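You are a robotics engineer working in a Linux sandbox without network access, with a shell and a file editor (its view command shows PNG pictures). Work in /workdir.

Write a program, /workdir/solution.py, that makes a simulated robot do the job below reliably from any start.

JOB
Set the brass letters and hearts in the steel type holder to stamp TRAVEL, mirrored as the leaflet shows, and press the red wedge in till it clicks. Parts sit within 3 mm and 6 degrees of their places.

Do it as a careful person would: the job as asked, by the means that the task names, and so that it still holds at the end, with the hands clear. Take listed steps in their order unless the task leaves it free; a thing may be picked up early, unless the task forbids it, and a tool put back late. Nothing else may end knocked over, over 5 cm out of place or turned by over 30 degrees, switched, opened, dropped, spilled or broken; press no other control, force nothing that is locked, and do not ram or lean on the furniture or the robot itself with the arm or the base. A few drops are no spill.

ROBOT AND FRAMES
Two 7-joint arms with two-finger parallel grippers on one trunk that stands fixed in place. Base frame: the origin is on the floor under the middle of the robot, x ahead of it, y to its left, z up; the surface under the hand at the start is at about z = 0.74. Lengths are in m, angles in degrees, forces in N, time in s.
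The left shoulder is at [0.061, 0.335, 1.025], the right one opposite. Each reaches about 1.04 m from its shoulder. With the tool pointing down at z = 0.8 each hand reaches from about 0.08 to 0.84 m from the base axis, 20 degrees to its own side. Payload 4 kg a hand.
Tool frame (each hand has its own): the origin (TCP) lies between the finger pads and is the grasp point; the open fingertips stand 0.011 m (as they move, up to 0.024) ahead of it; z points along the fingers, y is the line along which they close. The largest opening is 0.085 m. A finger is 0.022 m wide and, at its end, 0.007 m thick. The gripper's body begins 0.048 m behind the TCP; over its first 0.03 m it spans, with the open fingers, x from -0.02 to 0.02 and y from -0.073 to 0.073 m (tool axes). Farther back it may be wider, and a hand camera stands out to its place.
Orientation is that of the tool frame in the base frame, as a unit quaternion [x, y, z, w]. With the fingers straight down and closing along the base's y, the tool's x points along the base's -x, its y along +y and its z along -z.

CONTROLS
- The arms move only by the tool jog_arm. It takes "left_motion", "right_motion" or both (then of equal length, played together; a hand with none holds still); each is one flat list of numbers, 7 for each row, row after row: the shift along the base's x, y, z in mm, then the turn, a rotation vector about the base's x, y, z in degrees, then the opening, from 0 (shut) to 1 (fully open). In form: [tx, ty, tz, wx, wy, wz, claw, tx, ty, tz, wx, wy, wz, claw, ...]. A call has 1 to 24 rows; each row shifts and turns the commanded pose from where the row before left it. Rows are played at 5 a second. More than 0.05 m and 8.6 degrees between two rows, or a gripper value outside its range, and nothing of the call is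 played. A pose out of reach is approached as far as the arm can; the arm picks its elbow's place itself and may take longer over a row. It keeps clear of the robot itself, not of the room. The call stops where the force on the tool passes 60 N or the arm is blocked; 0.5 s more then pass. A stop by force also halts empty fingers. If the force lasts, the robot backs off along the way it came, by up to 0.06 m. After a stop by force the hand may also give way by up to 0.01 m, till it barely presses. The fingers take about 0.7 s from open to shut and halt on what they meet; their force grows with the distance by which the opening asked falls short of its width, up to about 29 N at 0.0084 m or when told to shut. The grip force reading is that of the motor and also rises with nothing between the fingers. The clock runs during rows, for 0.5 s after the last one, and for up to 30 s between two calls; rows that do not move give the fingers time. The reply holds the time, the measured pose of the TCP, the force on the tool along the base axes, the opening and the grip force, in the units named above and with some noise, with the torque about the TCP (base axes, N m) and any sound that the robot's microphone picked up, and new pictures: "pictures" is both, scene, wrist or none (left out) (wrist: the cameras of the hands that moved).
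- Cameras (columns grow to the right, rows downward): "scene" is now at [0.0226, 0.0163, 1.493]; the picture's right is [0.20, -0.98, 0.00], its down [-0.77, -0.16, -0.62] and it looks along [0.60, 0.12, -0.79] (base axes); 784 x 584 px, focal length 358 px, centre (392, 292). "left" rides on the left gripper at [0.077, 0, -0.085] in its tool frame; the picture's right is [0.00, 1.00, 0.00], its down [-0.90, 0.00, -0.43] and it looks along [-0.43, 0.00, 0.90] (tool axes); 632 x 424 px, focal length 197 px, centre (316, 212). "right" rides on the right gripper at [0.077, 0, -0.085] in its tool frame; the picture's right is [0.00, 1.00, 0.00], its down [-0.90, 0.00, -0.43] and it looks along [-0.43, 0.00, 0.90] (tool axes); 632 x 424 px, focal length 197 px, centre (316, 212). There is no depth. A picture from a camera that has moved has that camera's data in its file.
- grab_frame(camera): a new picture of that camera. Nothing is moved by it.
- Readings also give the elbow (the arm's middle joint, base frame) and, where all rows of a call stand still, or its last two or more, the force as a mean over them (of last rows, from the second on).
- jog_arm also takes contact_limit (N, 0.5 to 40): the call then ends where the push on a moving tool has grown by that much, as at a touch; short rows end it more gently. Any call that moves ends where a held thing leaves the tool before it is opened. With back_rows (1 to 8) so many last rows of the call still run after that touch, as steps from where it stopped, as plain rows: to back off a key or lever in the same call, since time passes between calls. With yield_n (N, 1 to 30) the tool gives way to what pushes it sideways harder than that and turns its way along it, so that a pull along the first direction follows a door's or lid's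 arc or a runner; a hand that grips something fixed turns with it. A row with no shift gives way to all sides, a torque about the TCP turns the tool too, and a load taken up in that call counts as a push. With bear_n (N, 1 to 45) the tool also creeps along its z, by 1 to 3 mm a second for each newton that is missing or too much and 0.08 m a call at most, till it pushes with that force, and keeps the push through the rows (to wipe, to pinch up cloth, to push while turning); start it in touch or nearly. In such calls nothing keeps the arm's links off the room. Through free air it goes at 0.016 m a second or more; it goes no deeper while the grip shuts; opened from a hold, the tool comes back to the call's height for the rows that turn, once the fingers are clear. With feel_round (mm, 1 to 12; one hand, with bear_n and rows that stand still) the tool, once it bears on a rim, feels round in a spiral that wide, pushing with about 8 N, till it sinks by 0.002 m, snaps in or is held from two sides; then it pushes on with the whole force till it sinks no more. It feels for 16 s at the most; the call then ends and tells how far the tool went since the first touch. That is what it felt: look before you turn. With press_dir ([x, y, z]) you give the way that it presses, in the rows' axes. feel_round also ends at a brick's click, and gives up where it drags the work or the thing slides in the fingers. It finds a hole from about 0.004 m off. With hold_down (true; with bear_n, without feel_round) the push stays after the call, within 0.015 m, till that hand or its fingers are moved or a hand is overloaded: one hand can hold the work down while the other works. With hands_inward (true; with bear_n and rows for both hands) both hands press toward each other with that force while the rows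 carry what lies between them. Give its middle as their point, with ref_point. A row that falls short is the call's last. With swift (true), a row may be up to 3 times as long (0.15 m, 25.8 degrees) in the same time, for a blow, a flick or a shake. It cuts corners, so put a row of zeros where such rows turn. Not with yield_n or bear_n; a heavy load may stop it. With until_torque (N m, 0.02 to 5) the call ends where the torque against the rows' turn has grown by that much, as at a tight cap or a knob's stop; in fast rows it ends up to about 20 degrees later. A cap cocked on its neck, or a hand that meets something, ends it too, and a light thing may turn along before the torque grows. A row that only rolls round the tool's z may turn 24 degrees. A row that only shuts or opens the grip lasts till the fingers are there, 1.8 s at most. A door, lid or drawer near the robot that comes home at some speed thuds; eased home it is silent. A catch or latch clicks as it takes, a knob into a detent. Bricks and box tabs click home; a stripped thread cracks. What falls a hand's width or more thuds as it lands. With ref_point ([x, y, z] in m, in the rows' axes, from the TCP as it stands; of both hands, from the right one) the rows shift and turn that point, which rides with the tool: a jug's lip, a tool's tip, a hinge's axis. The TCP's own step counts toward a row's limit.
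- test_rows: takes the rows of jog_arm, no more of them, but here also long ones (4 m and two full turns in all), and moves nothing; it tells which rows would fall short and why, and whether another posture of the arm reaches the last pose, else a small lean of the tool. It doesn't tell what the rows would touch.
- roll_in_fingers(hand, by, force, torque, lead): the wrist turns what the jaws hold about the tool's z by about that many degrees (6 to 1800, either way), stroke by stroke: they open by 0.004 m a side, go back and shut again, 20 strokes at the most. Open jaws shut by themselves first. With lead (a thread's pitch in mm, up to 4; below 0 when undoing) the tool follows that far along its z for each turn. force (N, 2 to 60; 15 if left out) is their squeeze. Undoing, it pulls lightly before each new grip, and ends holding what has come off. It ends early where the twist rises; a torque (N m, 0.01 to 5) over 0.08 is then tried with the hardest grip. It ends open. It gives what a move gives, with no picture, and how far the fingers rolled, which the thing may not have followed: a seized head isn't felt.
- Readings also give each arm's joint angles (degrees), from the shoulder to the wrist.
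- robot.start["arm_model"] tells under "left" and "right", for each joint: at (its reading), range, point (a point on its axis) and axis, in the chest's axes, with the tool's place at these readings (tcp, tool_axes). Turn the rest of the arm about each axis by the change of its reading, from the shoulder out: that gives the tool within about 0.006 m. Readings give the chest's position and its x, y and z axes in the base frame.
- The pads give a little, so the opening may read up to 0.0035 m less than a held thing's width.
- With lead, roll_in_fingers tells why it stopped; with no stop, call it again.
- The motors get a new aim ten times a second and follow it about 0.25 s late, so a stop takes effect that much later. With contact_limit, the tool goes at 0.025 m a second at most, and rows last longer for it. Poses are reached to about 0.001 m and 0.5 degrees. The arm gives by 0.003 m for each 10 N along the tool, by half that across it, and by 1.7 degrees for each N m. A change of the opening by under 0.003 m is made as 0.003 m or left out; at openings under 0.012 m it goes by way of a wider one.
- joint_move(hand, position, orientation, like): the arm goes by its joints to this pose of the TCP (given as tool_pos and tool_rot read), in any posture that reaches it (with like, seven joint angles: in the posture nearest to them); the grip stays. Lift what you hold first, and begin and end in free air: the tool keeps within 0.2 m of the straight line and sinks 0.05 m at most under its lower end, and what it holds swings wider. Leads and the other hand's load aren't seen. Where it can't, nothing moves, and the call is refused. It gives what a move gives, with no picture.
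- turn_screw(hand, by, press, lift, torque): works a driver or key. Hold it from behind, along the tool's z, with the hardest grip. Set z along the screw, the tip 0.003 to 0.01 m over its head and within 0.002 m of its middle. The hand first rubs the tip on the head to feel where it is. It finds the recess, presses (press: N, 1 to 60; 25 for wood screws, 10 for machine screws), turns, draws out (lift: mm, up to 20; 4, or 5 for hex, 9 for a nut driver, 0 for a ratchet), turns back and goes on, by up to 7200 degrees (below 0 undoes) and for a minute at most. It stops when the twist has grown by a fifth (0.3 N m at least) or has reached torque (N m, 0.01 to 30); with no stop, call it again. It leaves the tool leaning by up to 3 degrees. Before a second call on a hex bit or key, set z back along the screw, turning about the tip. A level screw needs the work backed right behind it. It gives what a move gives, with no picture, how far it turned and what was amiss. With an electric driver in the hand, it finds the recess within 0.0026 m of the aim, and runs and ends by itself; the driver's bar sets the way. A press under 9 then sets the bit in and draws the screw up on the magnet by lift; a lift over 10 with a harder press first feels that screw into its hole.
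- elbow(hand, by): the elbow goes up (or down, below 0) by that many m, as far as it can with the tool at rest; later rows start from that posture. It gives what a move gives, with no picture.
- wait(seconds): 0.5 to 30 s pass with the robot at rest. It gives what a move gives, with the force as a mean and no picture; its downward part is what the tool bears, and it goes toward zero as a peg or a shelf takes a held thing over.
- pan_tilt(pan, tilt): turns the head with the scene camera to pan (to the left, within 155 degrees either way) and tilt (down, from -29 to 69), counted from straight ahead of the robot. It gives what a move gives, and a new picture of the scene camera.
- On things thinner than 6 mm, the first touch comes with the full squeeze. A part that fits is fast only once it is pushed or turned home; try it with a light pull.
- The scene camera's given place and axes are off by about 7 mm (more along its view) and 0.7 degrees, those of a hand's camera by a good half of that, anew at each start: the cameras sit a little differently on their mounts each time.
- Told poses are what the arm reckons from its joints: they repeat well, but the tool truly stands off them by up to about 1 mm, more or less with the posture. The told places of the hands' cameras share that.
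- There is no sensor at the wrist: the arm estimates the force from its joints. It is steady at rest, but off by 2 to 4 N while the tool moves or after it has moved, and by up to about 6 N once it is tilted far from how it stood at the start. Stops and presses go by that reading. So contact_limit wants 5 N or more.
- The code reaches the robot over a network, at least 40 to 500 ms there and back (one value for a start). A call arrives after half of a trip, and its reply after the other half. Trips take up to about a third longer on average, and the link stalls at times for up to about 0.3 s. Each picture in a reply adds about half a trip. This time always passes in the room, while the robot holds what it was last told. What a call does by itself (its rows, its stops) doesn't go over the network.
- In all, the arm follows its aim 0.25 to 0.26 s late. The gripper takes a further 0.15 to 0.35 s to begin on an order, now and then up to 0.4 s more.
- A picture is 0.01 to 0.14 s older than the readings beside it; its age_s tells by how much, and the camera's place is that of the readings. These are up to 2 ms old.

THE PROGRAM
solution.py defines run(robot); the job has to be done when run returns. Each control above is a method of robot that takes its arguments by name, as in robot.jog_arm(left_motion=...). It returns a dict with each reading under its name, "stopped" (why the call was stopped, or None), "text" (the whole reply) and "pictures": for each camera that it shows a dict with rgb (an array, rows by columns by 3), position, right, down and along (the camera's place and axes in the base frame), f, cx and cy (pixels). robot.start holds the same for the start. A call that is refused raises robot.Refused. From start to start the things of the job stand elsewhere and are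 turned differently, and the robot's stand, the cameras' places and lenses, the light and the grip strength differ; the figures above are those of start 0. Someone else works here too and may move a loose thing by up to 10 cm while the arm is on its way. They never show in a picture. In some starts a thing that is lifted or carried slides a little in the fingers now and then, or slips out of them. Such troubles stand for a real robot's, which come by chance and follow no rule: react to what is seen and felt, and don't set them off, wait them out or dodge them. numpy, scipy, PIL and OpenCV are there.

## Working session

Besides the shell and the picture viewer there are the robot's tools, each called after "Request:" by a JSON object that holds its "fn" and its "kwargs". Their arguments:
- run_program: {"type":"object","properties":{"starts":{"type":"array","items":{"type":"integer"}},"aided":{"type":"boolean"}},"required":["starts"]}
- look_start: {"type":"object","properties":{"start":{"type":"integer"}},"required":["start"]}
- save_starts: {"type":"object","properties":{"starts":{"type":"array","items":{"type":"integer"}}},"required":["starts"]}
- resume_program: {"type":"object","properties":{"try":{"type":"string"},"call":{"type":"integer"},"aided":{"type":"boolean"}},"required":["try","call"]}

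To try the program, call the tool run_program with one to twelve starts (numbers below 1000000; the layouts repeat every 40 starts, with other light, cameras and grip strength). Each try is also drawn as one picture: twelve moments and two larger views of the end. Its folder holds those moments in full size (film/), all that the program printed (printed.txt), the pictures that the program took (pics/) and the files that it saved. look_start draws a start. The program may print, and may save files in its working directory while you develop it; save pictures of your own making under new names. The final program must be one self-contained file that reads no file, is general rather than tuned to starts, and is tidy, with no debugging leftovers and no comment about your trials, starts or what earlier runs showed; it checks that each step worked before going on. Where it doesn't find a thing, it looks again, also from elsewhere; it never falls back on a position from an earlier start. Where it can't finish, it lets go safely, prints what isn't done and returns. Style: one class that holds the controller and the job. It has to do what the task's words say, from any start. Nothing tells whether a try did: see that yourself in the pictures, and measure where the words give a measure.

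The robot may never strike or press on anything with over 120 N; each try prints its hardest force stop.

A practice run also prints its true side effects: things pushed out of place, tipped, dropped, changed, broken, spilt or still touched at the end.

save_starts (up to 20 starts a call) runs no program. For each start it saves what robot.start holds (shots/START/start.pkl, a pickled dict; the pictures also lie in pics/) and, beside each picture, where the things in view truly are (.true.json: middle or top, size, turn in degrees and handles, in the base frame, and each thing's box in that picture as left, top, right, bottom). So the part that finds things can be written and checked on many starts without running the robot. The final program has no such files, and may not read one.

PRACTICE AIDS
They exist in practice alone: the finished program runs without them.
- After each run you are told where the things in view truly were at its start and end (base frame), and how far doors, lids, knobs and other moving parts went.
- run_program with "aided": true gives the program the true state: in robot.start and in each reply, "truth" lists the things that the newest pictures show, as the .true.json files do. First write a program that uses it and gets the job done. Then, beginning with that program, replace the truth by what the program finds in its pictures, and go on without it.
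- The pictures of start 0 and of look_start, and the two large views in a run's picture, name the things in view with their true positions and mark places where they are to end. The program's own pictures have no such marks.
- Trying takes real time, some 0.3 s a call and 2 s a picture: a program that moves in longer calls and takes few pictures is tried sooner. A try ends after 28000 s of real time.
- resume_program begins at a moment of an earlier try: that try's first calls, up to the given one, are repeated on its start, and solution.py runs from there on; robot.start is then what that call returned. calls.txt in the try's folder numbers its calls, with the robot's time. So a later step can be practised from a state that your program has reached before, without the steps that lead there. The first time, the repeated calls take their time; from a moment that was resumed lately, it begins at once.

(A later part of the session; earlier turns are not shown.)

```bash
cd /workdir; cat src/10_head.py src/20_types.py src/25_error.py src/30_motion.py
```

```text
"""Sets the brass type for TRAVEL in the steel holder and locks it with the red wedge.

Lengths are in metres and angles in degrees. A pose is a pair (position, rotation matrix) in the base frame.
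A part's own axes: x along the line of type (away from the handle), y from its nick to its back, z out of its face.
The holder has the axes of a part that is set in it, and its origin on the table under the middle of the channel.
"""
import itertools
from types import SimpleNamespace

import cv2
import numpy as np
from scipy import ndimage
from scipy.optimize import least_squares, minimize
from scipy.spatial.transform import Rotation

MM = 0.001
UP = np.array([0.0, 0.0, 1.0])
CORNERS = np.array(list(itertools.product((-0.5, 0.5), repeat=3)))

HANDS = ("left", "right")
POINTING_DOWN = np.diag([-1.0, 1.0, -1.0])
FULL_GAP = 85 * MM
FINGER_REACH = 23.5 * MM
SHUT_REACH = 24.3 * MM
FINGER_HALF_WIDTH = 11 * MM
CAMERA_MOUNT = np.array([77.0, 0.0, -85.0]) * MM
CAMERA_AXES = np.array([[0.0, -0.902, -0.431], [1.0, 0.0, 0.0], [0.0, -0.431, 0.902]])
# The hand as spheres (x, y, z, radius in mm, tool axes), mirrored in y. A finger's y counts from its pad.
FINGER = [(x, y, z, 0) for x in (-11, -5.5, 0, 5.5, 11) for y, z in ((0, 23.5), (7, 23.5), (0, 12), (9, 12))]
FINGER += [(-6, 9, -2, 8), (6, 9, -2, 8), (0, 20, -24, 16)]
PALM = [(0, 42, -52, 26), (0, 0, -90, 42), (0, 0, -150, 45), (0, 0, -230, 52), (0, 0, -310, 60), (82, 22, -97, 21)]
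FREE_ROWS = 232  # the rows of a hand's picture in which the gripper never shows
BRASS = 0.2  # the levels of brassiness and redness at which a part begins
RED = 0.17
FACE_MARKING = 0.6  # the marking that tells a type's face from its plain sides
RAYS = np.array([(np.cos(angle), np.sin(angle)) for angle in np.radians(np.arange(0, 360, 9))])
MAP_HALF = (0.6, 0.8)
CRUISE = 85 * MM  # the height of the TCP over the table on its way
HOLDER_CLARITY = 0.085
DETOUR = 7  # the cost of setting a part down on its way

TABLE = 0.74
HOLDER_SIZE = np.array([187.5, 57.5, 18.2]) * MM
HANDLE_SIZE = np.array([77.0, 20.0, 19.0]) * MM
CHANNEL_MOUTH = np.array([157.8, 23.8]) * MM
CHANNEL_LENGTH = 156 * MM
CHANNEL_FLOOR = 8 * MM
TYPE_DEPTH = 22 * MM
TYPE_HEIGHT = 23 * MM
WEDGE_SIZE = np.array([16.0, 22.0, 21.0]) * MM
WEDGE_TIP = 12.3 * MM
WEDGE_TAPER = 5 * MM

# The line as the leaflet shows it, from the handle's end on.
LINE = ("heart", "L", "E", "V", "A", "R", "T", "heart")

# Each type: its width in mm, and the outlines of its mirrored sign in tenths of a mm from the middle of its face.
TYPES = {
    "heart": (15.3, "-46,52 -58,42 -62,32 -62,12 -50,-6 0,-54 54,0 62,14 62,32 50,48 34,54 14,50 0,34 -22,54"),
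    "L": (16.7, "-12,81 -16,75 -14,69 8,65 14,58 12,-62 4,-67 -18,-67 -36,-62 -48,-46 -54,-26 -66,-22 -70,-25 "
                "-66,-78 -64,-81 66,-81 70,-71 46,-63 42,-57 42,56 48,65 66,68 68,78 66,81"),
    "E": (16.6, "-54,80 -59,40 -55,32 -45,34 -37,55 -25,65 15,66 13,7 -8,7 -18,16 -26,35 -35,33 -35,-32 -23,-32 "
                "-21,-19 -13,-8 13,-6 16,-53 14,-63 6,-68 -29,-66 -37,-62 -47,-49 -55,-26 -67,-23 -69,-33 -65,-78 "
                "-60,-81 66,-80 69,-77 66,-69 49,-65 42,-57 41,38 44,63 65,68 68,78 65,81"),
    "V": (20.3, "-86,80 -88,72 -72,64 -60,54 -6,-78 -2,-82 6,-80 14,-68 66,60 72,66 84,68 88,78 84,82 16,82 12,78 "
                "16,68 30,66 34,58 0,-26 -8,-36 -42,52 -36,64 -18,70 -18,78 -22,82"),
    "A": (20.2, "-4,81 -64,-58 -72,-65 -84,-66 -86,-77 -82,-80 -18,-80 -16,-70 -34,-61 -32,-49 -24,-28 18,-26 34,-28 "
                "40,-46 40,-58 32,-65 18,-69 20,-80 82,-81 86,-70 68,-62 56,-48 10,71 2,81 / 4,38 12,30 26,-12 "
                "24,-14 -16,-11"),
    "R": (18.3, "-38,70 -52,52 -52,30 -48,18 -24,-2 -32,-6 -40,-16 -54,-58 -60,-62 -74,-58 -78,-68 -60,-80 -36,-78 "
                "-24,-62 -18,-26 -12,-14 2,-6 22,-6 26,-10 24,-56 8,-68 8,-76 32,-78 76,-78 78,-68 74,-64 60,-62 "
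                "52,-56 52,54 58,66 74,68 78,78 -12,80 / 22,68 26,66 26,8 2,6 -12,12 -20,18 -24,30 -20,56 -12,64 "
                "-2,68"),
    "T": (16.2, "-62,80 -67,46 -65,24 -53,26 -43,54 -34,62 -22,68 -13,64 -14,-56 -20,-64 -42,-68 -45,-78 -34,-82 "
                "41,-80 44,-78 41,-68 20,-66 13,-58 12,64 14,68 27,66 38,60 51,38 54,24 62,22 67,26 63,78 53,82"),
    "F": (15.6, "-58,80 -64,36 -56,32 -48,36 -42,54 -34,62 -20,68 6,68 10,64 10,8 8,4 -16,6 -30,34 -38,32 -40,28 "
                "-40,-34 -36,-40 -28,-38 -26,-24 -16,-12 -10,-8 10,-10 10,-60 0,-66 -18,-68 -20,-78 -16,-82 62,-80 "
                "64,-74 60,-68 42,-66 38,-58 36,56 42,64 62,70 64,78 58,82"),
    "K": (19.6, "-76,80 -78,71 -56,59 -14,8 -32,-7 -60,-55 -66,-63 -80,-68 -84,-77 -80,-80 -18,-81 -14,-71 -28,-67 "
                "-32,-61 -10,-22 4,-8 26,-5 30,-7 30,-56 24,-65 10,-71 10,-78 12,-81 82,-81 84,-73 80,-68 66,-67 "
                "58,-60 56,52 62,64 80,67 84,77 80,81 10,78 12,68 20,67 30,60 30,10 20,7 2,13 -30,50 -30,62 -16,69 "
                "-18,81"),
    "P": (15.9, "-46,71 -57,59 -63,41 -66,37 -66,30 -55,0 -32,-16 10,-20 13,-24 13,-59 4,-65 -11,-65 -15,-77 -10,-81 "
                "63,-79 65,-69 46,-63 42,-55 40,28 44,61 63,67 65,77 59,81 -19,81 / -11,67 2,67 13,63 15,2 11,-4 "
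                "-13,-4 -23,0 -32,16 -36,26 -32,49 -25,61"),
    "Y": (19.8, "-82,80 -85,72 -64,62 -56,54 -16,-19 -17,-58 -23,-64 -44,-67 -47,-70 -46,-79 39,-80 39,-67 23,-66 "
                "13,-59 12,-21 59,58 68,66 83,70 85,78 82,81 12,81 10,72 27,67 29,61 0,10 -10,0 -39,54 -39,60 -34,66 "
                "-20,71 -20,78 -28,81"),
}


class Unfinished(Exception):
    """The job cannot be taken further."""


class TypeSetter:
    """The controller of both arms, and the job."""

    def __init__(self, robot):
        self.robot = robot
        self.state = robot.start
        self.arms = self.read_arms()
        self.aim = {hand: self.pose(hand) for hand in HANDS}
        self.gap = dict.fromkeys(HANDS, FULL_GAP)
        self.parked = set()
        self.unreached = []
        self.pressing = False
        self.clicked = False
        self.mount = {camera: np.zeros(6) for camera in HANDS + ("scene",)}
        self.calibrated = set()
        self.signs = {}
        self.stencils = self.make_stencils()
        self.table = TABLE
        self.scene = self.bounds = self.heights = self.holder = self.held = None
        self.parts = []
        self.last_seen = {}
        self.unsearched = []
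        self.examined = []
        self.count = self.setbacks = self.detours = 0

    # ---------------------------------------------------------------- geometry

    @staticmethod
    def turn(axis, degrees):
        return Rotation.from_rotvec(np.radians(degrees) * np.asarray(axis, float)).as_matrix()

    @staticmethod
    def rotation(vector):
        return Rotation.from_rotvec(vector, degrees=True).as_matrix()

    @staticmethod
    def rotation_vector(matrix):
        return Rotation.from_matrix(matrix).as_rotvec(degrees=True)

    @staticmethod
    def unit(vector):
        return vector / max(np.linalg.norm(vector), 1e-9)

    @staticmethod
    def wrap(degrees):
        return (degrees + 180.0) % 360.0 - 180.0

    @staticmethod
    def heading(vector):
        return np.degrees(np.arctan2(vector[1], vector[0]))

    def tool_axes(self, yaw, lean=(0.0, 0.0, 0.0)):
        """The tool pointing down, turned by yaw about the vertical and then leaned by a level rotation vector."""
        return self.rotation(lean) @ self.turn(UP, yaw) @ POINTING_DOWN

    def yaw_and_lean(self, axes):
        lean = self.unit(np.cross(-UP, axes[:, 2])) * np.degrees(np.arccos(np.clip(-axes[2, 2], -1, 1)))
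        return self.heading(-self.rotation(-lean) @ axes[:, 0]), lean

    @staticmethod
    def compose(outer, inner):
        return outer[0] + outer[1] @ inner[0], outer[1] @ inner[1]

    @staticmethod
    def relative(frame, pose):
        return (pose[0] - frame[0]) @ frame[1], frame[1].T @ pose[1]

    @staticmethod
    def angle_between(axes, others):
        return np.degrees(np.arccos(np.clip((np.sum(axes * others) - 1) / 2, -1, 1)))

    @staticmethod
    def apart(point, other):
        """The distance between two points as seen from above."""
        return np.hypot(*(point - other)[:2])

    # ---------------------------------------------------------------- arms

    def read_arms(self):
        """Shoulder, link lengths and the sense of the last joint of each arm."""
        arms = {}
        for hand in HANDS:
            model = self.state["arm_model"][hand]
            shoulder, elbow, wrist = (np.array(model["point"][joint]) for joint in (1, 3, 5))
            arms[hand] = SimpleNamespace(
                shoulder=self.state["chest position"] + shoulder @ np.array(self.state["chest axes"]),
                upper=np.linalg.norm(elbow - shoulder), fore=np.linalg.norm(wrist - elbow),
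                hand=np.linalg.norm(model["tcp"] - wrist),
                sense=np.sign(np.dot(model["axis"][6], model["tool_axes"][2])))
        return arms

    def pose(self, hand):
        return np.array(self.state[f"{hand}_tool_pos"]), Rotation.from_quat(self.state[f"{hand}_tool_rot"]).as_matrix()

    def force(self, hand):
        return np.array(self.state.get(f"{hand}_mean force", self.state[f"{hand}_contact_force"]))

    def posture(self, hand, position, axes):
        """With the elbow up: the share of the arm's length in use, the wrist's bend and its roll."""
        arm = self.arms[hand]
        line = position - arm.hand * axes[:, 2] - arm.shoulder
        length = np.linalg.norm(line)
        line = line / length
        along = np.clip((length ** 2 + arm.fore ** 2 - arm.upper ** 2) / (2 * length * arm.fore), -1, 1)
        forearm = along * line - np.sqrt(1 - along ** 2) * self.unit(UP - line[2] * line)
        local = forearm @ axes
        return length / (arm.upper + arm.fore), np.degrees(np.arccos(local[2])), -arm.sense * self.heading(local)

    def wrist_roll(self, hand, pose):
        """The reading that the last joint would have at a pose."""
        change = self.posture(hand, *pose)[2] - self.posture(hand, *self.pose(hand))[2]
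        return self.wrap(self.state[f"{hand}_joint angles"][6] + change)

    def strain(self, hand, pose):
        """How awkward a pose is for the arm: 0 when easy, infinite when out of reach."""
        stretch, bend, _ = self.posture(hand, *pose)
        if not (0.38 < stretch < 0.984 and 18 < bend < 110 and np.hypot(*pose[0][:2]) > 0.3):
            return np.inf
        failures = sum(other == hand and self.apart(position, pose[0]) < 0.05 and self.angle_between(axes, pose[1]) < 12
                       for other, (position, axes) in self.unreached)
        roll = abs(self.wrist_roll(hand, pose))
        return (max(0, stretch - 0.94) / 0.03) ** 2 + max(0, roll - 140) / 10 + 20 * failures

    def line(self, start, goal, step=45 * MM, winding=0):
        """Poses a row apart from start to goal, with so many full turns of the wrist added."""
        (yaw, lean), (goal_yaw, goal_lean) = self.yaw_and_lean(start[1]), self.yaw_and_lean(goal[1])
        spin = self.wrap(goal_yaw - yaw) + 360 * winding
        for rows in itertools.count(int(max(np.linalg.norm(goal[0] - start[0]) / step, abs(spin) / 8.3)) + 1):
            poses = [(start[0] + t * (goal[0] - start[0]), self.tool_axes(yaw + t * spin, lean + t * (goal_lean - lean)))
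                     for t in np.linspace(0, 1, rows + 1)]
            if all(self.angle_between(before[1], after[1]) < 8.4 for before, after in zip(poses, poses[1:])):
                return poses[1:]

    def play(self, hand, poses, gap=None, rest=0, **options):
        """Runs the hand through the poses and rests so many rows. Tells whether it arrived."""
        if gap is not None:
            self.gap[hand] = gap
        poses = list(poses) or [self.aim[hand]]
        poses += poses[-1:] * rest
        while poses:
            batch, poses = poses[:24], poses[24:]
            rows = []
            for position, axes in batch:
                rows += [*(position - self.aim[hand][0]) / MM, *self.rotation_vector(axes @ self.aim[hand][1].T),
                         min(1.0, self.gap[hand] / FULL_GAP)]
                self.aim[hand] = (position, axes)
            self.state = self.robot.jog_arm(**{f"{hand}_motion": [float(value) for value in rows]}, **options)
            self.clicked |= any(sound in self.state["text"].partition("heard")[2] for sound in ("snap", "click"))
            position, axes = self.pose(hand)
            miss, twist = position - self.aim[hand][0], self.rotation_vector(axes @ self.aim[hand][1].T)
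            astray = np.linalg.norm(miss) > 4 * MM or np.linalg.norm(twist) > 2
            if self.state["stopped"] or astray and not self.pressing:
                self.aim[hand] = (position, axes)
                return False
        if not self.pressing and (np.linalg.norm(miss) < 1.5 * MM or "contact_limit" not in options):
            self.aim[hand] = (self.aim[hand][0] + 0.4 * miss, self.rotation(0.3 * twist) @ self.aim[hand][1])
        return True

    def move(self, hand, pose, step=45 * MM, **options):
        return self.play(hand, self.line(self.aim[hand], pose, step), **options)

    def shift(self, hand, by, step=15 * MM, **options):
        position, axes = self.aim[hand]
        return self.move(hand, (position + by, axes), step, **options)

    def turning_line(self, hand, start, goal, roll, step):
        """The line whose winding keeps the last joint, which starts at roll, inside its range."""
        poses = self.line(start, goal, step)
        rolls = np.array([self.posture(hand, *pose)[2] for pose in [start] + poses])
        excess = round((roll + self.wrap(np.diff(rolls)).sum()) / 360)
        return self.line(start, goal, step, excess * self.arms[hand].sense) if excess else poses
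```

```bash
cd /workdir; cat src/40_vision.py
```

```text
    # ---------------------------------------------------------------- pictures

    def develop(self, camera, picture):
        """A picture with its camera's corrected place, its colours balanced on the table, and colour masks."""
        rgb = picture["rgb"].astype(np.float32)
        view = SimpleNamespace(camera=camera, focal=picture["f"], centre=np.array([picture["cx"], picture["cy"]]) - 0.5,
                               told=(np.array(picture["position"]),
                                     np.array([picture[name] for name in ("right", "down", "along")]).T),
                               rows=len(rgb) if camera == "scene" else FREE_ROWS)
        self.place_camera(view, self.mount[camera])
        sample = rgb[:view.rows:4, ::4].reshape(-1, 3) + 1
        sample = sample[sample.sum(1) > np.median(sample.sum(1))]
        view.rgb = rgb / np.median(sample / sample.mean(1, keepdims=True), axis=0).astype(np.float32)
        red, green, blue = cv2.split(cv2.GaussianBlur(view.rgb, (0, 0), 0.6))
        view.gold = red + green - 1.2 * blue
        view.shade = np.log(red + green + blue + 30)
        rosy, yellow = (red - green) / (red + green + 20), (green - blue) / (green + blue + 15)
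        view.redness = rosy - 0.7 * np.maximum(yellow, 0)
        view.brassiness = yellow - 0.6 * np.maximum(rosy - 0.15, 0)
        return view

    def place_camera(self, view, mount):
        position, axes = view.told
        view.position, view.axes = position + axes @ mount[:3] * MM, axes @ self.rotation(mount[3:])

    @staticmethod
    def project(view, points):
        local = (points - view.position) @ view.axes
        return view.centre + view.focal * local[..., :2] / np.maximum(local[..., 2:], 1e-3)

    @staticmethod
    def cast(view, pixels, height):
        """The points at a height that show at these pixels."""
        flat = (np.asarray(pixels, float) - view.centre) / view.focal
        rays = np.concatenate([flat, np.ones_like(flat[..., :1])], -1) @ view.axes.T
        return view.position + rays * (height - view.position[2]) / np.minimum(rays[..., 2:], -0.05)

    def in_sight(self, view, points, margin=2):
        pixels = self.project(view, points)
        return np.all((pixels > margin) & (pixels < np.array([view.rgb.shape[1], view.rows]) - 1 - margin), -1)

    @staticmethod
    def lattice(pose, half, step):
        """Points in the xy plane of a pose, as an array with y down its rows and x along its columns."""
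        x, y = (step * np.arange(-round(extent / step), round(extent / step) + 1) for extent in half)
        return pose[0] + x[None, :, None] * pose[1][:, 0] + y[:, None, None] * pose[1][:, 1]

    def flatten(self, view, image, points):
        pixels = self.project(view, points).astype(np.float32)
        return cv2.remap(image.astype(np.float32), pixels, None, cv2.INTER_LINEAR, borderMode=cv2.BORDER_REPLICATE)

    def paint(self, view, mask, box, value=1):
        centre, axes, size = box
        corners = self.project(view, centre + (CORNERS * size) @ axes.T)
        cv2.fillConvexPoly(mask, cv2.convexHull(np.round(corners).astype(np.int32)), value)

    def covered(self, view):
        """The mask of what the known parts fill in a picture."""
        mask = np.zeros(view.shade.shape, np.uint8)
        margin = (10 if view.camera == "scene" else 2) * MM
        for part in self.parts:
            if part.axes is not None and self.in_sight(view, part.centre, -40):
                self.paint(view, mask, (part.centre, part.axes, part.size + margin))
        return mask

    def blobs(self, view, mask, height=None):
        """The patches of a mask, large enough for a part, that no known part explains; each with its place."""
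        found = []
        kernel = np.ones((3, 3), np.uint8)
        mask = cv2.morphologyEx(mask.astype(np.uint8), cv2.MORPH_CLOSE, kernel) & ~self.covered(view)
        mask = cv2.morphologyEx(mask[:view.rows], cv2.MORPH_OPEN, kernel)
        for outline in cv2.findContours(mask, cv2.RETR_EXTERNAL, cv2.CHAIN_APPROX_SIMPLE)[0]:
            hull = cv2.convexHull(outline)[:, 0]
            centre = self.cast(view, (hull.min(0) + hull.max(0)) / 2, height or self.table + TYPE_HEIGHT / 2)
            ray = centre - view.position
            scale = (ray @ view.axes[:, 2]) ** 3 / np.linalg.norm(ray) / view.focal ** 2
            size = np.sqrt(max(scale, 0) * (cv2.contourArea(hull) + cv2.arcLength(hull, True) / 2))
            if size > 11 * MM:
                whole = hull.min() > 0 and np.all(hull.max(0) < np.array(mask.shape[::-1]) - 1)
                found.append(SimpleNamespace(hull=hull, centre=centre, size=size, whole=whole))
        return found

    # ---------------------------------------------------------------- reading the types

    @staticmethod
    def size_of(kind):
        if kind == "wedge":
            return WEDGE_SIZE
        return np.array([TYPES[kind][0] * MM if kind else TYPE_DEPTH, TYPE_DEPTH, TYPE_HEIGHT])

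    def new_part(self, kind, centre, axes=None, view=None, match=0.0):
        """A part as seen in a view. Without axes it is only a lead, and without a kind some thing of brass.

        Its match is above 0 if its sign was read. A part that is askew is known only by the upright box round it.
        """
        return SimpleNamespace(kind=kind, centre=centre, axes=axes, size=self.size_of(kind), view=view, match=match,
                               askew=False, placed=False)

    def sign(self, kind, points, blur):
        """The brightness of a type's sign at points of its face."""
        if kind not in self.signs:
            outlines = [np.array([pair.split(",") for pair in text.split()], np.int32) + 150
                        for text in TYPES[kind][1].split("/")]
            self.signs[kind] = cv2.resize(cv2.fillPoly(np.zeros((300, 300), np.float32), outlines, 1.0),
                                          (100, 100), interpolation=cv2.INTER_AREA)
        image = cv2.GaussianBlur(self.signs[kind], (0, 0), blur / (0.3 * MM))
        return ndimage.map_coordinates(image, (points[:, 1::-1].T / (0.1 * MM) + 149) / 3, order=1)

    def make_stencils(self):
        """Every sign at every turn, on a disc of points a millimetre apart, ready for correlation."""
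        square = self.lattice((np.zeros(3), np.eye(3)), (12 * MM, 12 * MM), MM)
        disc = np.linalg.norm(square, axis=-1) < 12.3 * MM
        turns = np.arange(0, 360, 7.5)
        turned = np.array([square[disc] @ self.turn(UP, angle) for angle in turns])
        windows = np.all(np.abs(turned[..., :2]) < (7.2 * MM, 9.8 * MM), -1).astype(np.float32)
        signs = np.array([self.sign(kind, turned.reshape(-1, 3), 0.8 * MM).reshape(windows.shape) for kind in TYPES])
        signs = (signs - (signs * windows).sum(-1, keepdims=True) / windows.sum(-1, keepdims=True)) * windows
        signs /= np.linalg.norm(signs, axis=-1, keepdims=True)
        return SimpleNamespace(disc=disc, turns=turns, windows=windows, signs=signs.reshape(-1, disc.sum()))

    def refine(self, pose, frame, misfit, **options):
        """Shifts and turns a pose in the xy plane of a frame to where its misfit is least."""
        def moved(change):
            return pose[0] + frame[:, :2] @ change[:2] * MM, self.turn(frame[:, 2], change[2]) @ pose[1]

        fit = least_squares(lambda change: np.append(misfit(*moved(change)), change / (300, 300, 1000)), np.zeros(3),
                            ftol=1e-4, max_nfev=25, **options)
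        return *moved(fit.x), fit.cost

    def fit_face(self, view, kind, face):
        """The type whose sign lies best on the picture, starting from a pose of its face."""
        points = self.lattice((np.zeros(3), np.eye(3)), self.size_of(kind)[:2] / 2 - 1.1 * MM, 0.5 * MM).reshape(-1, 3)
        wanted = self.sign(kind, points, 0.85 * ((face[0] - view.position) @ view.axes[:, 2]) / view.focal)
        wanted = self.unit(wanted - wanted.mean())

        def misfit(centre, axes):
            seen = ndimage.map_coordinates(view.gold, self.project(view, centre + points @ axes.T).T[::-1], float, 1)
            return self.unit(seen - seen.mean()) - wanted

        centre, axes, cost = self.refine(face, face[1], misfit)
        shade = self.flatten(view, view.shade, (centre + points @ axes.T)[None])[0]
        contrast = shade[wanted > 0.6 * wanted.max()].mean() - shade[wanted < 0.6 * wanted.min()].mean()
        return self.new_part(kind, centre - axes[:, 2] * TYPE_HEIGHT / 2, axes, view, (1 - cost) * (contrast > 0.38))

    def read_plane(self, view, plane, half):
        """The types whose faces show in the xy plane of a pose, within half of its origin."""
        stencils = self.stencils
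        points = self.lattice(plane, np.asarray(half) + 12 * MM, MM)
        gold = cv2.GaussianBlur(self.flatten(view, view.gold, points), (0, 0), 0.5)
        inside = ndimage.minimum_filter(self.in_sight(view, points), 15)[12:-12, 12:-12]
        spots = points[12:-12, 12:-12][inside]
        patches = np.lib.stride_tricks.sliding_window_view(gold, stencils.disc.shape)[inside][:, stencils.disc]
        patches = patches - patches.mean(1, keepdims=True)
        count = stencils.windows.sum(1)
        spread = patches ** 2 @ stencils.windows.T - (patches @ stencils.windows.T) ** 2 / count
        scores = (patches @ stencils.signs.T).reshape(len(spots), len(TYPES), len(stencils.turns))
        scores /= np.sqrt(np.maximum(spread, 0) + 100 * count)[:, None]
        found = []
        best = scores.max(2)
        while best.size and best.max() > 0.7:
            distances = np.linalg.norm(spots - spots[best.max(1).argmax()], axis=1)
            near = distances < 6 * MM
            fits = []
            for index in np.argsort(-best[near].max(0))[:3]:
                spot = np.where(near, best[:, index], -1).argmax()
                axes = plane[1] @ self.turn(UP, stencils.turns[scores[spot, index].argmax()])
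                fits.append(self.fit_face(view, list(TYPES)[index], (spots[spot], axes)))
            part, rival = sorted(fits, key=lambda fit: -fit.match)[:2]
            rim = part.centre + (CORNERS[1::2] * part.size) @ part.axes.T
            if part.match > 0.88 and 1 - rival.match > 1.5 * (1 - part.match) and self.in_sight(view, rim).all():
                found.append(part)
                near = distances < 12 * MM
            best[near] = 0
        return found

    def readable(self, view, point):
        ray = point - view.position
        return np.linalg.norm(ray) < 0.28 and self.unit(ray)[2] < -0.58 and self.in_sight(view, point)

    def read_types(self, view, leads=()):
        """The types that stand upright on the table in a hand's picture: at brass patches, and at the leads."""
        areas = []
        for blob in self.blobs(view, view.brassiness > BRASS):
            outline = self.cast(view, blob.hull, self.table + TYPE_HEIGHT)
            if blob.size < 0.08:
                areas.append(((outline.min(0) + outline.max(0)) / 2, np.ptp(outline, axis=0)[:2] / 2 + 10 * MM))
        areas += [(np.array([*lead[:2], self.table + TYPE_HEIGHT]), (14 * MM, 14 * MM)) for lead in leads]
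        found = []
        for middle, half in areas:
            known = half[0] < 15 * MM and any(np.linalg.norm((part.centre - middle)[:2]) < 14 * MM for part in found)
            if self.readable(view, middle) and not known:
                found += self.read_plane(view, (middle, np.eye(3)), half)
        found.sort(key=lambda part: -part.match)
        return [part for index, part in enumerate(found)
                if all(np.linalg.norm(part.centre - better.centre) > 14 * MM for better in found[:index])]

    def marking(self, view, side, size):
        """How strongly the middle of a type's side is patterned both ways: a sign is, a nick or an edge isn't."""
        shade = self.flatten(view, view.shade, self.lattice(side, size / 2 - 3.5 * MM, MM))
        return np.linalg.svd(np.reshape(np.gradient(shade), (2, -1)), compute_uv=False)[1]

    def face_type(self, box, outlines):
        """The type in a box's place, with its face on the side that is most marked."""
        size, sides = self.size_of(box.kind), []
        for order, sign in itertools.product(([0, 1, 2], [1, 2, 0], [2, 0, 1]), (1, -1)):
            axes = box.axes[:, order] * (1, sign, sign)
            side = (box.centre + axes[:, 2] * size[order[2]] / 2, axes)
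            marks = [self.marking(outline.view, side, size[order[:2]]) for outline in outlines
                     if axes[:, 2] @ self.unit(outline.view.position - side[0]) > 0.3]
            sides.append((np.mean(marks or FACE_MARKING), axes))
        axes = max(sides, key=lambda side: side[0])[1]
        fits = [self.fit_outline(outlines, box.kind, (box.centre, axes @ self.turn(UP, angle))) for angle in (0, 90)]
        return max(fits, key=lambda fit: fit.match)

    # ---------------------------------------------------------------- outlines

    def shape_of(self, kind):
        """The corners of a part in its own axes."""
        corners = CORNERS * self.size_of(kind)
        if kind != "wedge":
            return corners
        return np.vstack([corners[1::2], corners[::2] + WEDGE_TAPER * UP, corners[::2] * (WEDGE_TIP / WEDGE_SIZE[0], 1, 1)])

    def outline(self, view, kind, near):
        """How far the unexplained red or brass patch nearest to a point reaches each way, and what may hide it."""
        colour, level = (view.redness, RED) if kind == "wedge" else (view.brassiness, BRASS)
        blobs = [blob for blob in self.blobs(view, colour > level, near[2]) if blob.whole and blob.size < 45 * MM]
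        blob = min(blobs, key=lambda blob: np.linalg.norm(blob.centre - near), default=None)
        if blob is None or np.linalg.norm(blob.centre - near) > 26 * MM:
            return None
        covered = self.covered(view)
        own = cv2.dilate(cv2.fillConvexPoly(np.zeros_like(covered), blob.hull, 1), None) & ~covered
        low, high = np.maximum(blob.hull.min(0) - 3, 0), blob.hull.max(0) + 4
        patch = cv2.resize((colour * own)[low[1]:high[1], low[0]:high[0]], None, fx=4, fy=4)
        hull = (cv2.convexHull(cv2.findNonZero((patch > level).astype(np.uint8)))[:, 0] - 1.5) / 4 + low
        rim = np.zeros_like(covered)
        for box in self.holder_boxes():
            self.paint(view, rim, (box[0] + UP * box[2][2] / 2, box[1], box[2] * (1, 1, 0)))
        mouth = np.append(CHANNEL_MOUTH - 3 * MM, 0)
        self.paint(view, rim, (self.holder[0] + UP * HOLDER_SIZE[2], self.holder[1], mouth), 0)
        return SimpleNamespace(view=view, reach=(hull @ RAYS.T).max(0), hides=np.array([covered, covered | rim]))

    def fit_outline(self, outlines, kind, pose):
        """The part that best fills its outlines. Its match is minus the misfit in pixels."""
        shape = self.shape_of(kind) * (1 - 1.1 * MM / self.size_of(kind))  # blur rounds the corners off

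        def misfit(centre, axes):
            corners = centre + shape @ axes.T
            low = (corners[:, 2] < self.table + HOLDER_SIZE[2] - 2 * MM).astype(int)
            errors = []
            for outline in outlines:
                pixels = self.project(outline.view, corners)
                columns, rows = np.clip(pixels + 0.5, 0, np.array(outline.hides.shape[:0:-1]) - 1).astype(int).T
                reach = pixels @ RAYS.T
                shown = outline.hides[low, rows, columns][reach.argmax(0)] == 0
                excess = reach.max(0) - outline.reach
                excess -= np.clip(excess @ shown / max(shown.sum(), 1), -1.0, 0.3)
                errors.append(np.where(shown | (excess < 0), excess, 0.1 * excess))
            return np.concatenate(errors)

        centre, axes, cost = self.refine(pose, np.eye(3), misfit, loss="soft_l1")
        part = self.new_part(kind, centre, axes, outlines[-1].view, -np.sqrt(2 * cost / len(RAYS) / len(outlines)))
        part.misfits = np.abs(misfit(centre, axes)).reshape(len(outlines), -1).mean(1)
        return part

    def fit_lying(self, outlines, kind, centre):
        """Of all the ways that a part can lie flat on the table, the one that fits its outlines best."""
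        rests = [np.eye(3), self.turn((0, 1, 0), 90), self.turn((1, 0, 0), 90)]
        rests += [self.turn((1, 0, 0), 180)] if kind == "wedge" else []
        fits = []
        for rest in rests:
            start = np.array([*centre[:2], self.table - (self.shape_of(kind) @ rest[2]).min()])
            turns = range(0, 360 if kind == "wedge" and abs(rest[2, 2]) < 0.5 else 180, 45)
            fits += [self.fit_outline(outlines, kind, (start, self.turn(UP, angle) @ rest)) for angle in turns]
        return max(fits, key=lambda fit: fit.match)

    def fit_part(self, outlines, kind, centre):
        """The part flat on the table that the outlines show, leaving out those that glare has spoilt; or None."""
        if len(outlines) < 3:
            return None
        part = self.fit_lying(outlines, kind, centre)
        sound = list(itertools.compress(outlines, part.misfits < max(1.0, 2.2 * np.median(part.misfits))))
        if len(sound) < len(outlines):
            part = self.fit_lying(sound, kind, centre)
        if len(sound) < 3 or part.match < -1.5:
            return None
        return part if kind == "wedge" else self.face_type(part, sound)

    def carve(self, views, kind, centre):
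        """For a part that lies askew: the upright box round the space that the views agree it fills; or None."""
        step = 1.5 * MM
        square = self.lattice((np.append(centre[:2], self.table), np.eye(3)), (33 * MM, 33 * MM), step)
        points = np.concatenate([square + height * UP for height in np.arange(step, 60 * MM, step)])
        ayes = noes = 0
        for view in views:
            colour = cv2.morphologyEx(self.colour_of(view, kind).astype(np.uint8), cv2.MORPH_CLOSE, np.ones((9, 9)))
            coloured, covered = (self.flatten(view, mask, points) > 0.5 for mask in (colour, self.covered(view)))
            ayes += self.in_sight(view, points) & coloured & ~covered
            noes += self.in_sight(view, points) & ~coloured
        taken = np.min([self.beyond(points, box) for box in self.boxes(only_known=True)], 0) < step
        labels, _ = ndimage.label(((ayes >= 3 + noes) & (noes < 2) & ~taken).reshape(-1, *square.shape[:2]))
        filled = points.reshape(-1, 3)[labels.ravel() == 1 + np.bincount(labels.ravel(), minlength=2)[1:].argmax()]
        if not 0.15 < len(filled) * step ** 3 / np.prod(self.size_of(kind)) < 3:
            return None
        boxes = []
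        for angle in range(0, 90, 5):
            axes = self.turn(UP, angle) @ self.holder[1]
            low, high = np.percentile(filled @ axes, (1, 99), axis=0)
            boxes.append((np.prod(high - low + step) * (0.9 if angle == 0 else 1), axes, low, high))
        _, axes, low, high = min(boxes, key=lambda box: box[0])
        part = self.new_part(kind, axes @ (low + high) / 2, axes, views[-1])
        part.size, part.askew = high - low + step, True
        return part

    @staticmethod
    def colour_of(view, kind):
        return view.redness > RED if kind == "wedge" else view.brassiness > BRASS

    # ---------------------------------------------------------------- the holder

    def fit_holder(self, view, guess, span):
        """The holder's pose from the edges of its top, and how clear they are. span: how far to search along and across."""
        step = 0.5 * MM
        rim = np.array([*guess[0][:2], self.table + HOLDER_SIZE[2]])
        points = self.lattice((rim, guess[1]), HOLDER_SIZE[:2] / 2 + span + 12 * MM, step)
        shade = self.flatten(view, view.shade, points)
        coloured = self.flatten(view, (view.brassiness > BRASS) | (view.redness > RED), points) > 0
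        usable = ndimage.minimum_filter(self.in_sight(view, points) & ~coloured, 7)
        maps = []
        for across in (0, 1):
            slope = np.abs(ndimage.gaussian_filter(shade, (5, 0.6) if across == 0 else (0.6, 5), (across, 1 - across)))
            maps.append(np.sqrt(np.minimum(slope, 0.12) + 0.002) * usable)
            maps[-1] -= usable * maps[-1].sum() / max(usable.sum(), 1)
        halves = (HOLDER_SIZE[:2] / 2, CHANNEL_MOUTH / 2)
        sides = [(along, side * y, 0) for x, y in halves for side in (-1, 1) for along in np.arange(4 * MM - x, x, 4 * MM)]
        ends = [(side * x, along, 0) for x, y in halves for side in (-1, 1) for along in np.arange(2 * MM - y, y, 2 * MM)]
        middle = (np.array(shade.shape) - 1) / 2

        def read(images, shifts, angle, order=1):
            total = 0
            for image, edge in zip(images, (ends, sides)):
                places = middle + ((edge @ self.turn(UP, angle).T)[:, :2] + shifts[:, None])[..., ::-1] / step
                total = total + ndimage.map_coordinates(image, np.moveaxis(places, -1, 0), float, order).sum(1)
            return total

        shifts = self.lattice((np.zeros(3), np.eye(3)), span, MM).reshape(-1, 3)[:, :2]
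        angles = np.arange(-round(span[1] / (3 * MM)), round(span[1] / (3 * MM)) + 1)
        scores = np.array([read(maps, shifts, angle, 0) for angle in angles])
        turn, shift = np.unravel_index(scores.argmax(), scores.shape)
        start = np.array([*shifts[shift] / MM, angles[turn]])
        best = minimize(lambda change: -read(maps, change[None, :2] * MM, change[2])[0], start, method="Nelder-Mead",
                        options={"initial_simplex": start + np.vstack([np.zeros(3), 0.5 * np.eye(3)]),
                                 "xatol": 0.02, "fatol": 0.01})
        seen = read([usable.astype(float)] * 2, best.x[None, :2] * MM, best.x[2])[0]
        origin = np.array([*rim[:2], self.table]) + guess[1][:, :2] @ best.x[:2] * MM
        return (origin, self.turn(UP, best.x[2]) @ guess[1]), -best.fun / max(seen, 70)

    # ---------------------------------------------------------------- the scene

    def mark_bare(self, view):
        """Marks in the scene picture the bare top of the job's table, and that of all tables: smooth stretches ahead."""
        slope = sum(ndimage.gaussian_gradient_magnitude(image, 1.0)
                    for image in (view.shade, 2 * view.redness, 2 * view.brassiness))
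        regions, count = ndimage.label(ndimage.binary_opening(slope < 0.045))
        hits = []
        for middle, half in ((0.6, (0.2, 0.25)), (0.42, (0.1, 0.7))):
            ahead = self.lattice((np.array([middle, 0.0, self.table]), np.eye(3)), half, 0.01)
            columns, rows = self.project(view, ahead[self.in_sight(view, ahead)]).astype(int).T
            hits.append(np.bincount(regions[rows, columns], minlength=count + 2)[1:])
        view.bare = ndimage.binary_dilation(regions == 1 + hits[0].argmax(), iterations=2)
        view.extent = cv2.convexHull(cv2.findNonZero(view.bare.astype(np.uint8)))
        view.clear = view.bare | ndimage.binary_dilation(np.isin(regions, 1 + np.flatnonzero(hits[1] > 100)), iterations=2)

    def on_table(self, point):
        """Whether a point lies within the bounds of the bare top of the job's own table."""
        pixel = self.project(self.scene, np.append(point[:2], self.table))
        return cv2.pointPolygonTest(self.scene.extent, pixel.tolist(), True) > -4

    def spot_parts(self, view):
        """Leads to the small brass and red things that a picture shows on the table."""
        level = 0.6 * BRASS if view.camera == "scene" else BRASS
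        return [self.new_part(kind, blob.centre, view=view)
                for kind, mask in ((None, view.brassiness > level), ("wedge", view.redness > RED))
                for blob in self.blobs(view, mask) if blob.size < 55 * MM and self.on_table(blob.centre)]

    def spot_holders(self, leads):
        """Poses at which the scene picture shows a dark bar with a brown handle among parts, the likeliest first."""
        view, step = self.scene, 4 * MM
        points = self.lattice((np.array([0.6, 0.0, self.table + 0.7 * HOLDER_SIZE[2]]), np.eye(3)), (0.35, 0.5), step)
        shade, redness, bare = (self.flatten(view, image, points) for image in (view.shade, view.redness, view.bare))
        company = 1 + sum(np.linalg.norm(points - lead.centre, axis=-1) < 0.3 for lead in leads)
        square = self.lattice((np.zeros(3), np.eye(3)), (0.18, 0.18), step)
        candidates = []
        for angle in range(0, 360, 5):
            local = square @ self.turn(UP, angle)
            beyond = np.max(np.abs(local[..., :2]) - HOLDER_SIZE[:2] / 2, -1)
            handle = np.all(np.abs(local[..., :2] + (HOLDER_SIZE[0] / 2 + 45 * MM, 0)) < (28 * MM, 7 * MM), -1)
            body, around, apart = (np.float32(ring / ring.sum()) for ring in (
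                (-12 * MM < beyond) & (beyond < 0), (4 * MM < beyond) & (beyond < 16 * MM),
                (14 * MM < beyond) & (beyond < 40 * MM)))
            darkness = np.maximum(cv2.filter2D(shade, -1, around - body), 0)
            brown = cv2.filter2D(np.clip(redness, 0, 0.15), -1, np.float32(handle / handle.sum()) - body)
            score = darkness * np.maximum(brown + 0.02, 0) * cv2.filter2D(bare, -1, apart) ** 2 * company
            place = points[np.unravel_index(score.argmax(), score.shape)]
            candidates.append((score.max(), np.array([*place[:2], self.table]), self.turn(UP, angle)))
        poses = []
        for _, place, axes in sorted(candidates, key=lambda candidate: -candidate[0]):
            if all(np.linalg.norm(place - other[0]) > 0.05 for other in poses):
                poses.append((place, axes))
        return poses[:2]

    def bound_heights(self):
        """For each square centimetre of the table, how tall a thing the scene picture leaves room for there."""
        clear = cv2.morphologyEx(self.scene.clear.astype(np.uint8), cv2.MORPH_CLOSE, np.ones((5, 5), np.uint8))
        blocked = np.array([self.flatten(self.scene, clear, self.ground() + height * UP) < 0.5
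                            for height in np.arange(0, 0.3, 0.01)])
        before_table = np.cumprod(blocked[0], 1) * (self.ground()[..., 0] < 0.42)
        self.bounds = 0.01 * np.cumprod(blocked, 0).sum(0) * (1 - before_table)
        self.map_heights()

    def ground(self):
        return self.lattice((np.array([MAP_HALF[0], 0.0, self.table]), np.eye(3)), MAP_HALF, 0.01)

    def map_heights(self):
        """Takes the places of the holder and the known parts out of the bounds, and widens what is left."""
        for boxes, margin in ((self.boxes(only_known=True), 18 * MM), (self.holder_boxes(), 50 * MM)):
            for box in boxes:
                self.bounds[self.beyond(self.ground(), box) < margin] = 0
        self.heights = ndimage.gaussian_filter(ndimage.maximum_filter(ndimage.grey_opening(self.bounds, 2), 3), 0.8)

    def height_at(self, points, heights=None):
        cells = np.array([points[..., 1] + MAP_HALF[1], points[..., 0]]) / 0.01
        return ndimage.map_coordinates(self.heights if heights is None else heights, cells, order=1)
```

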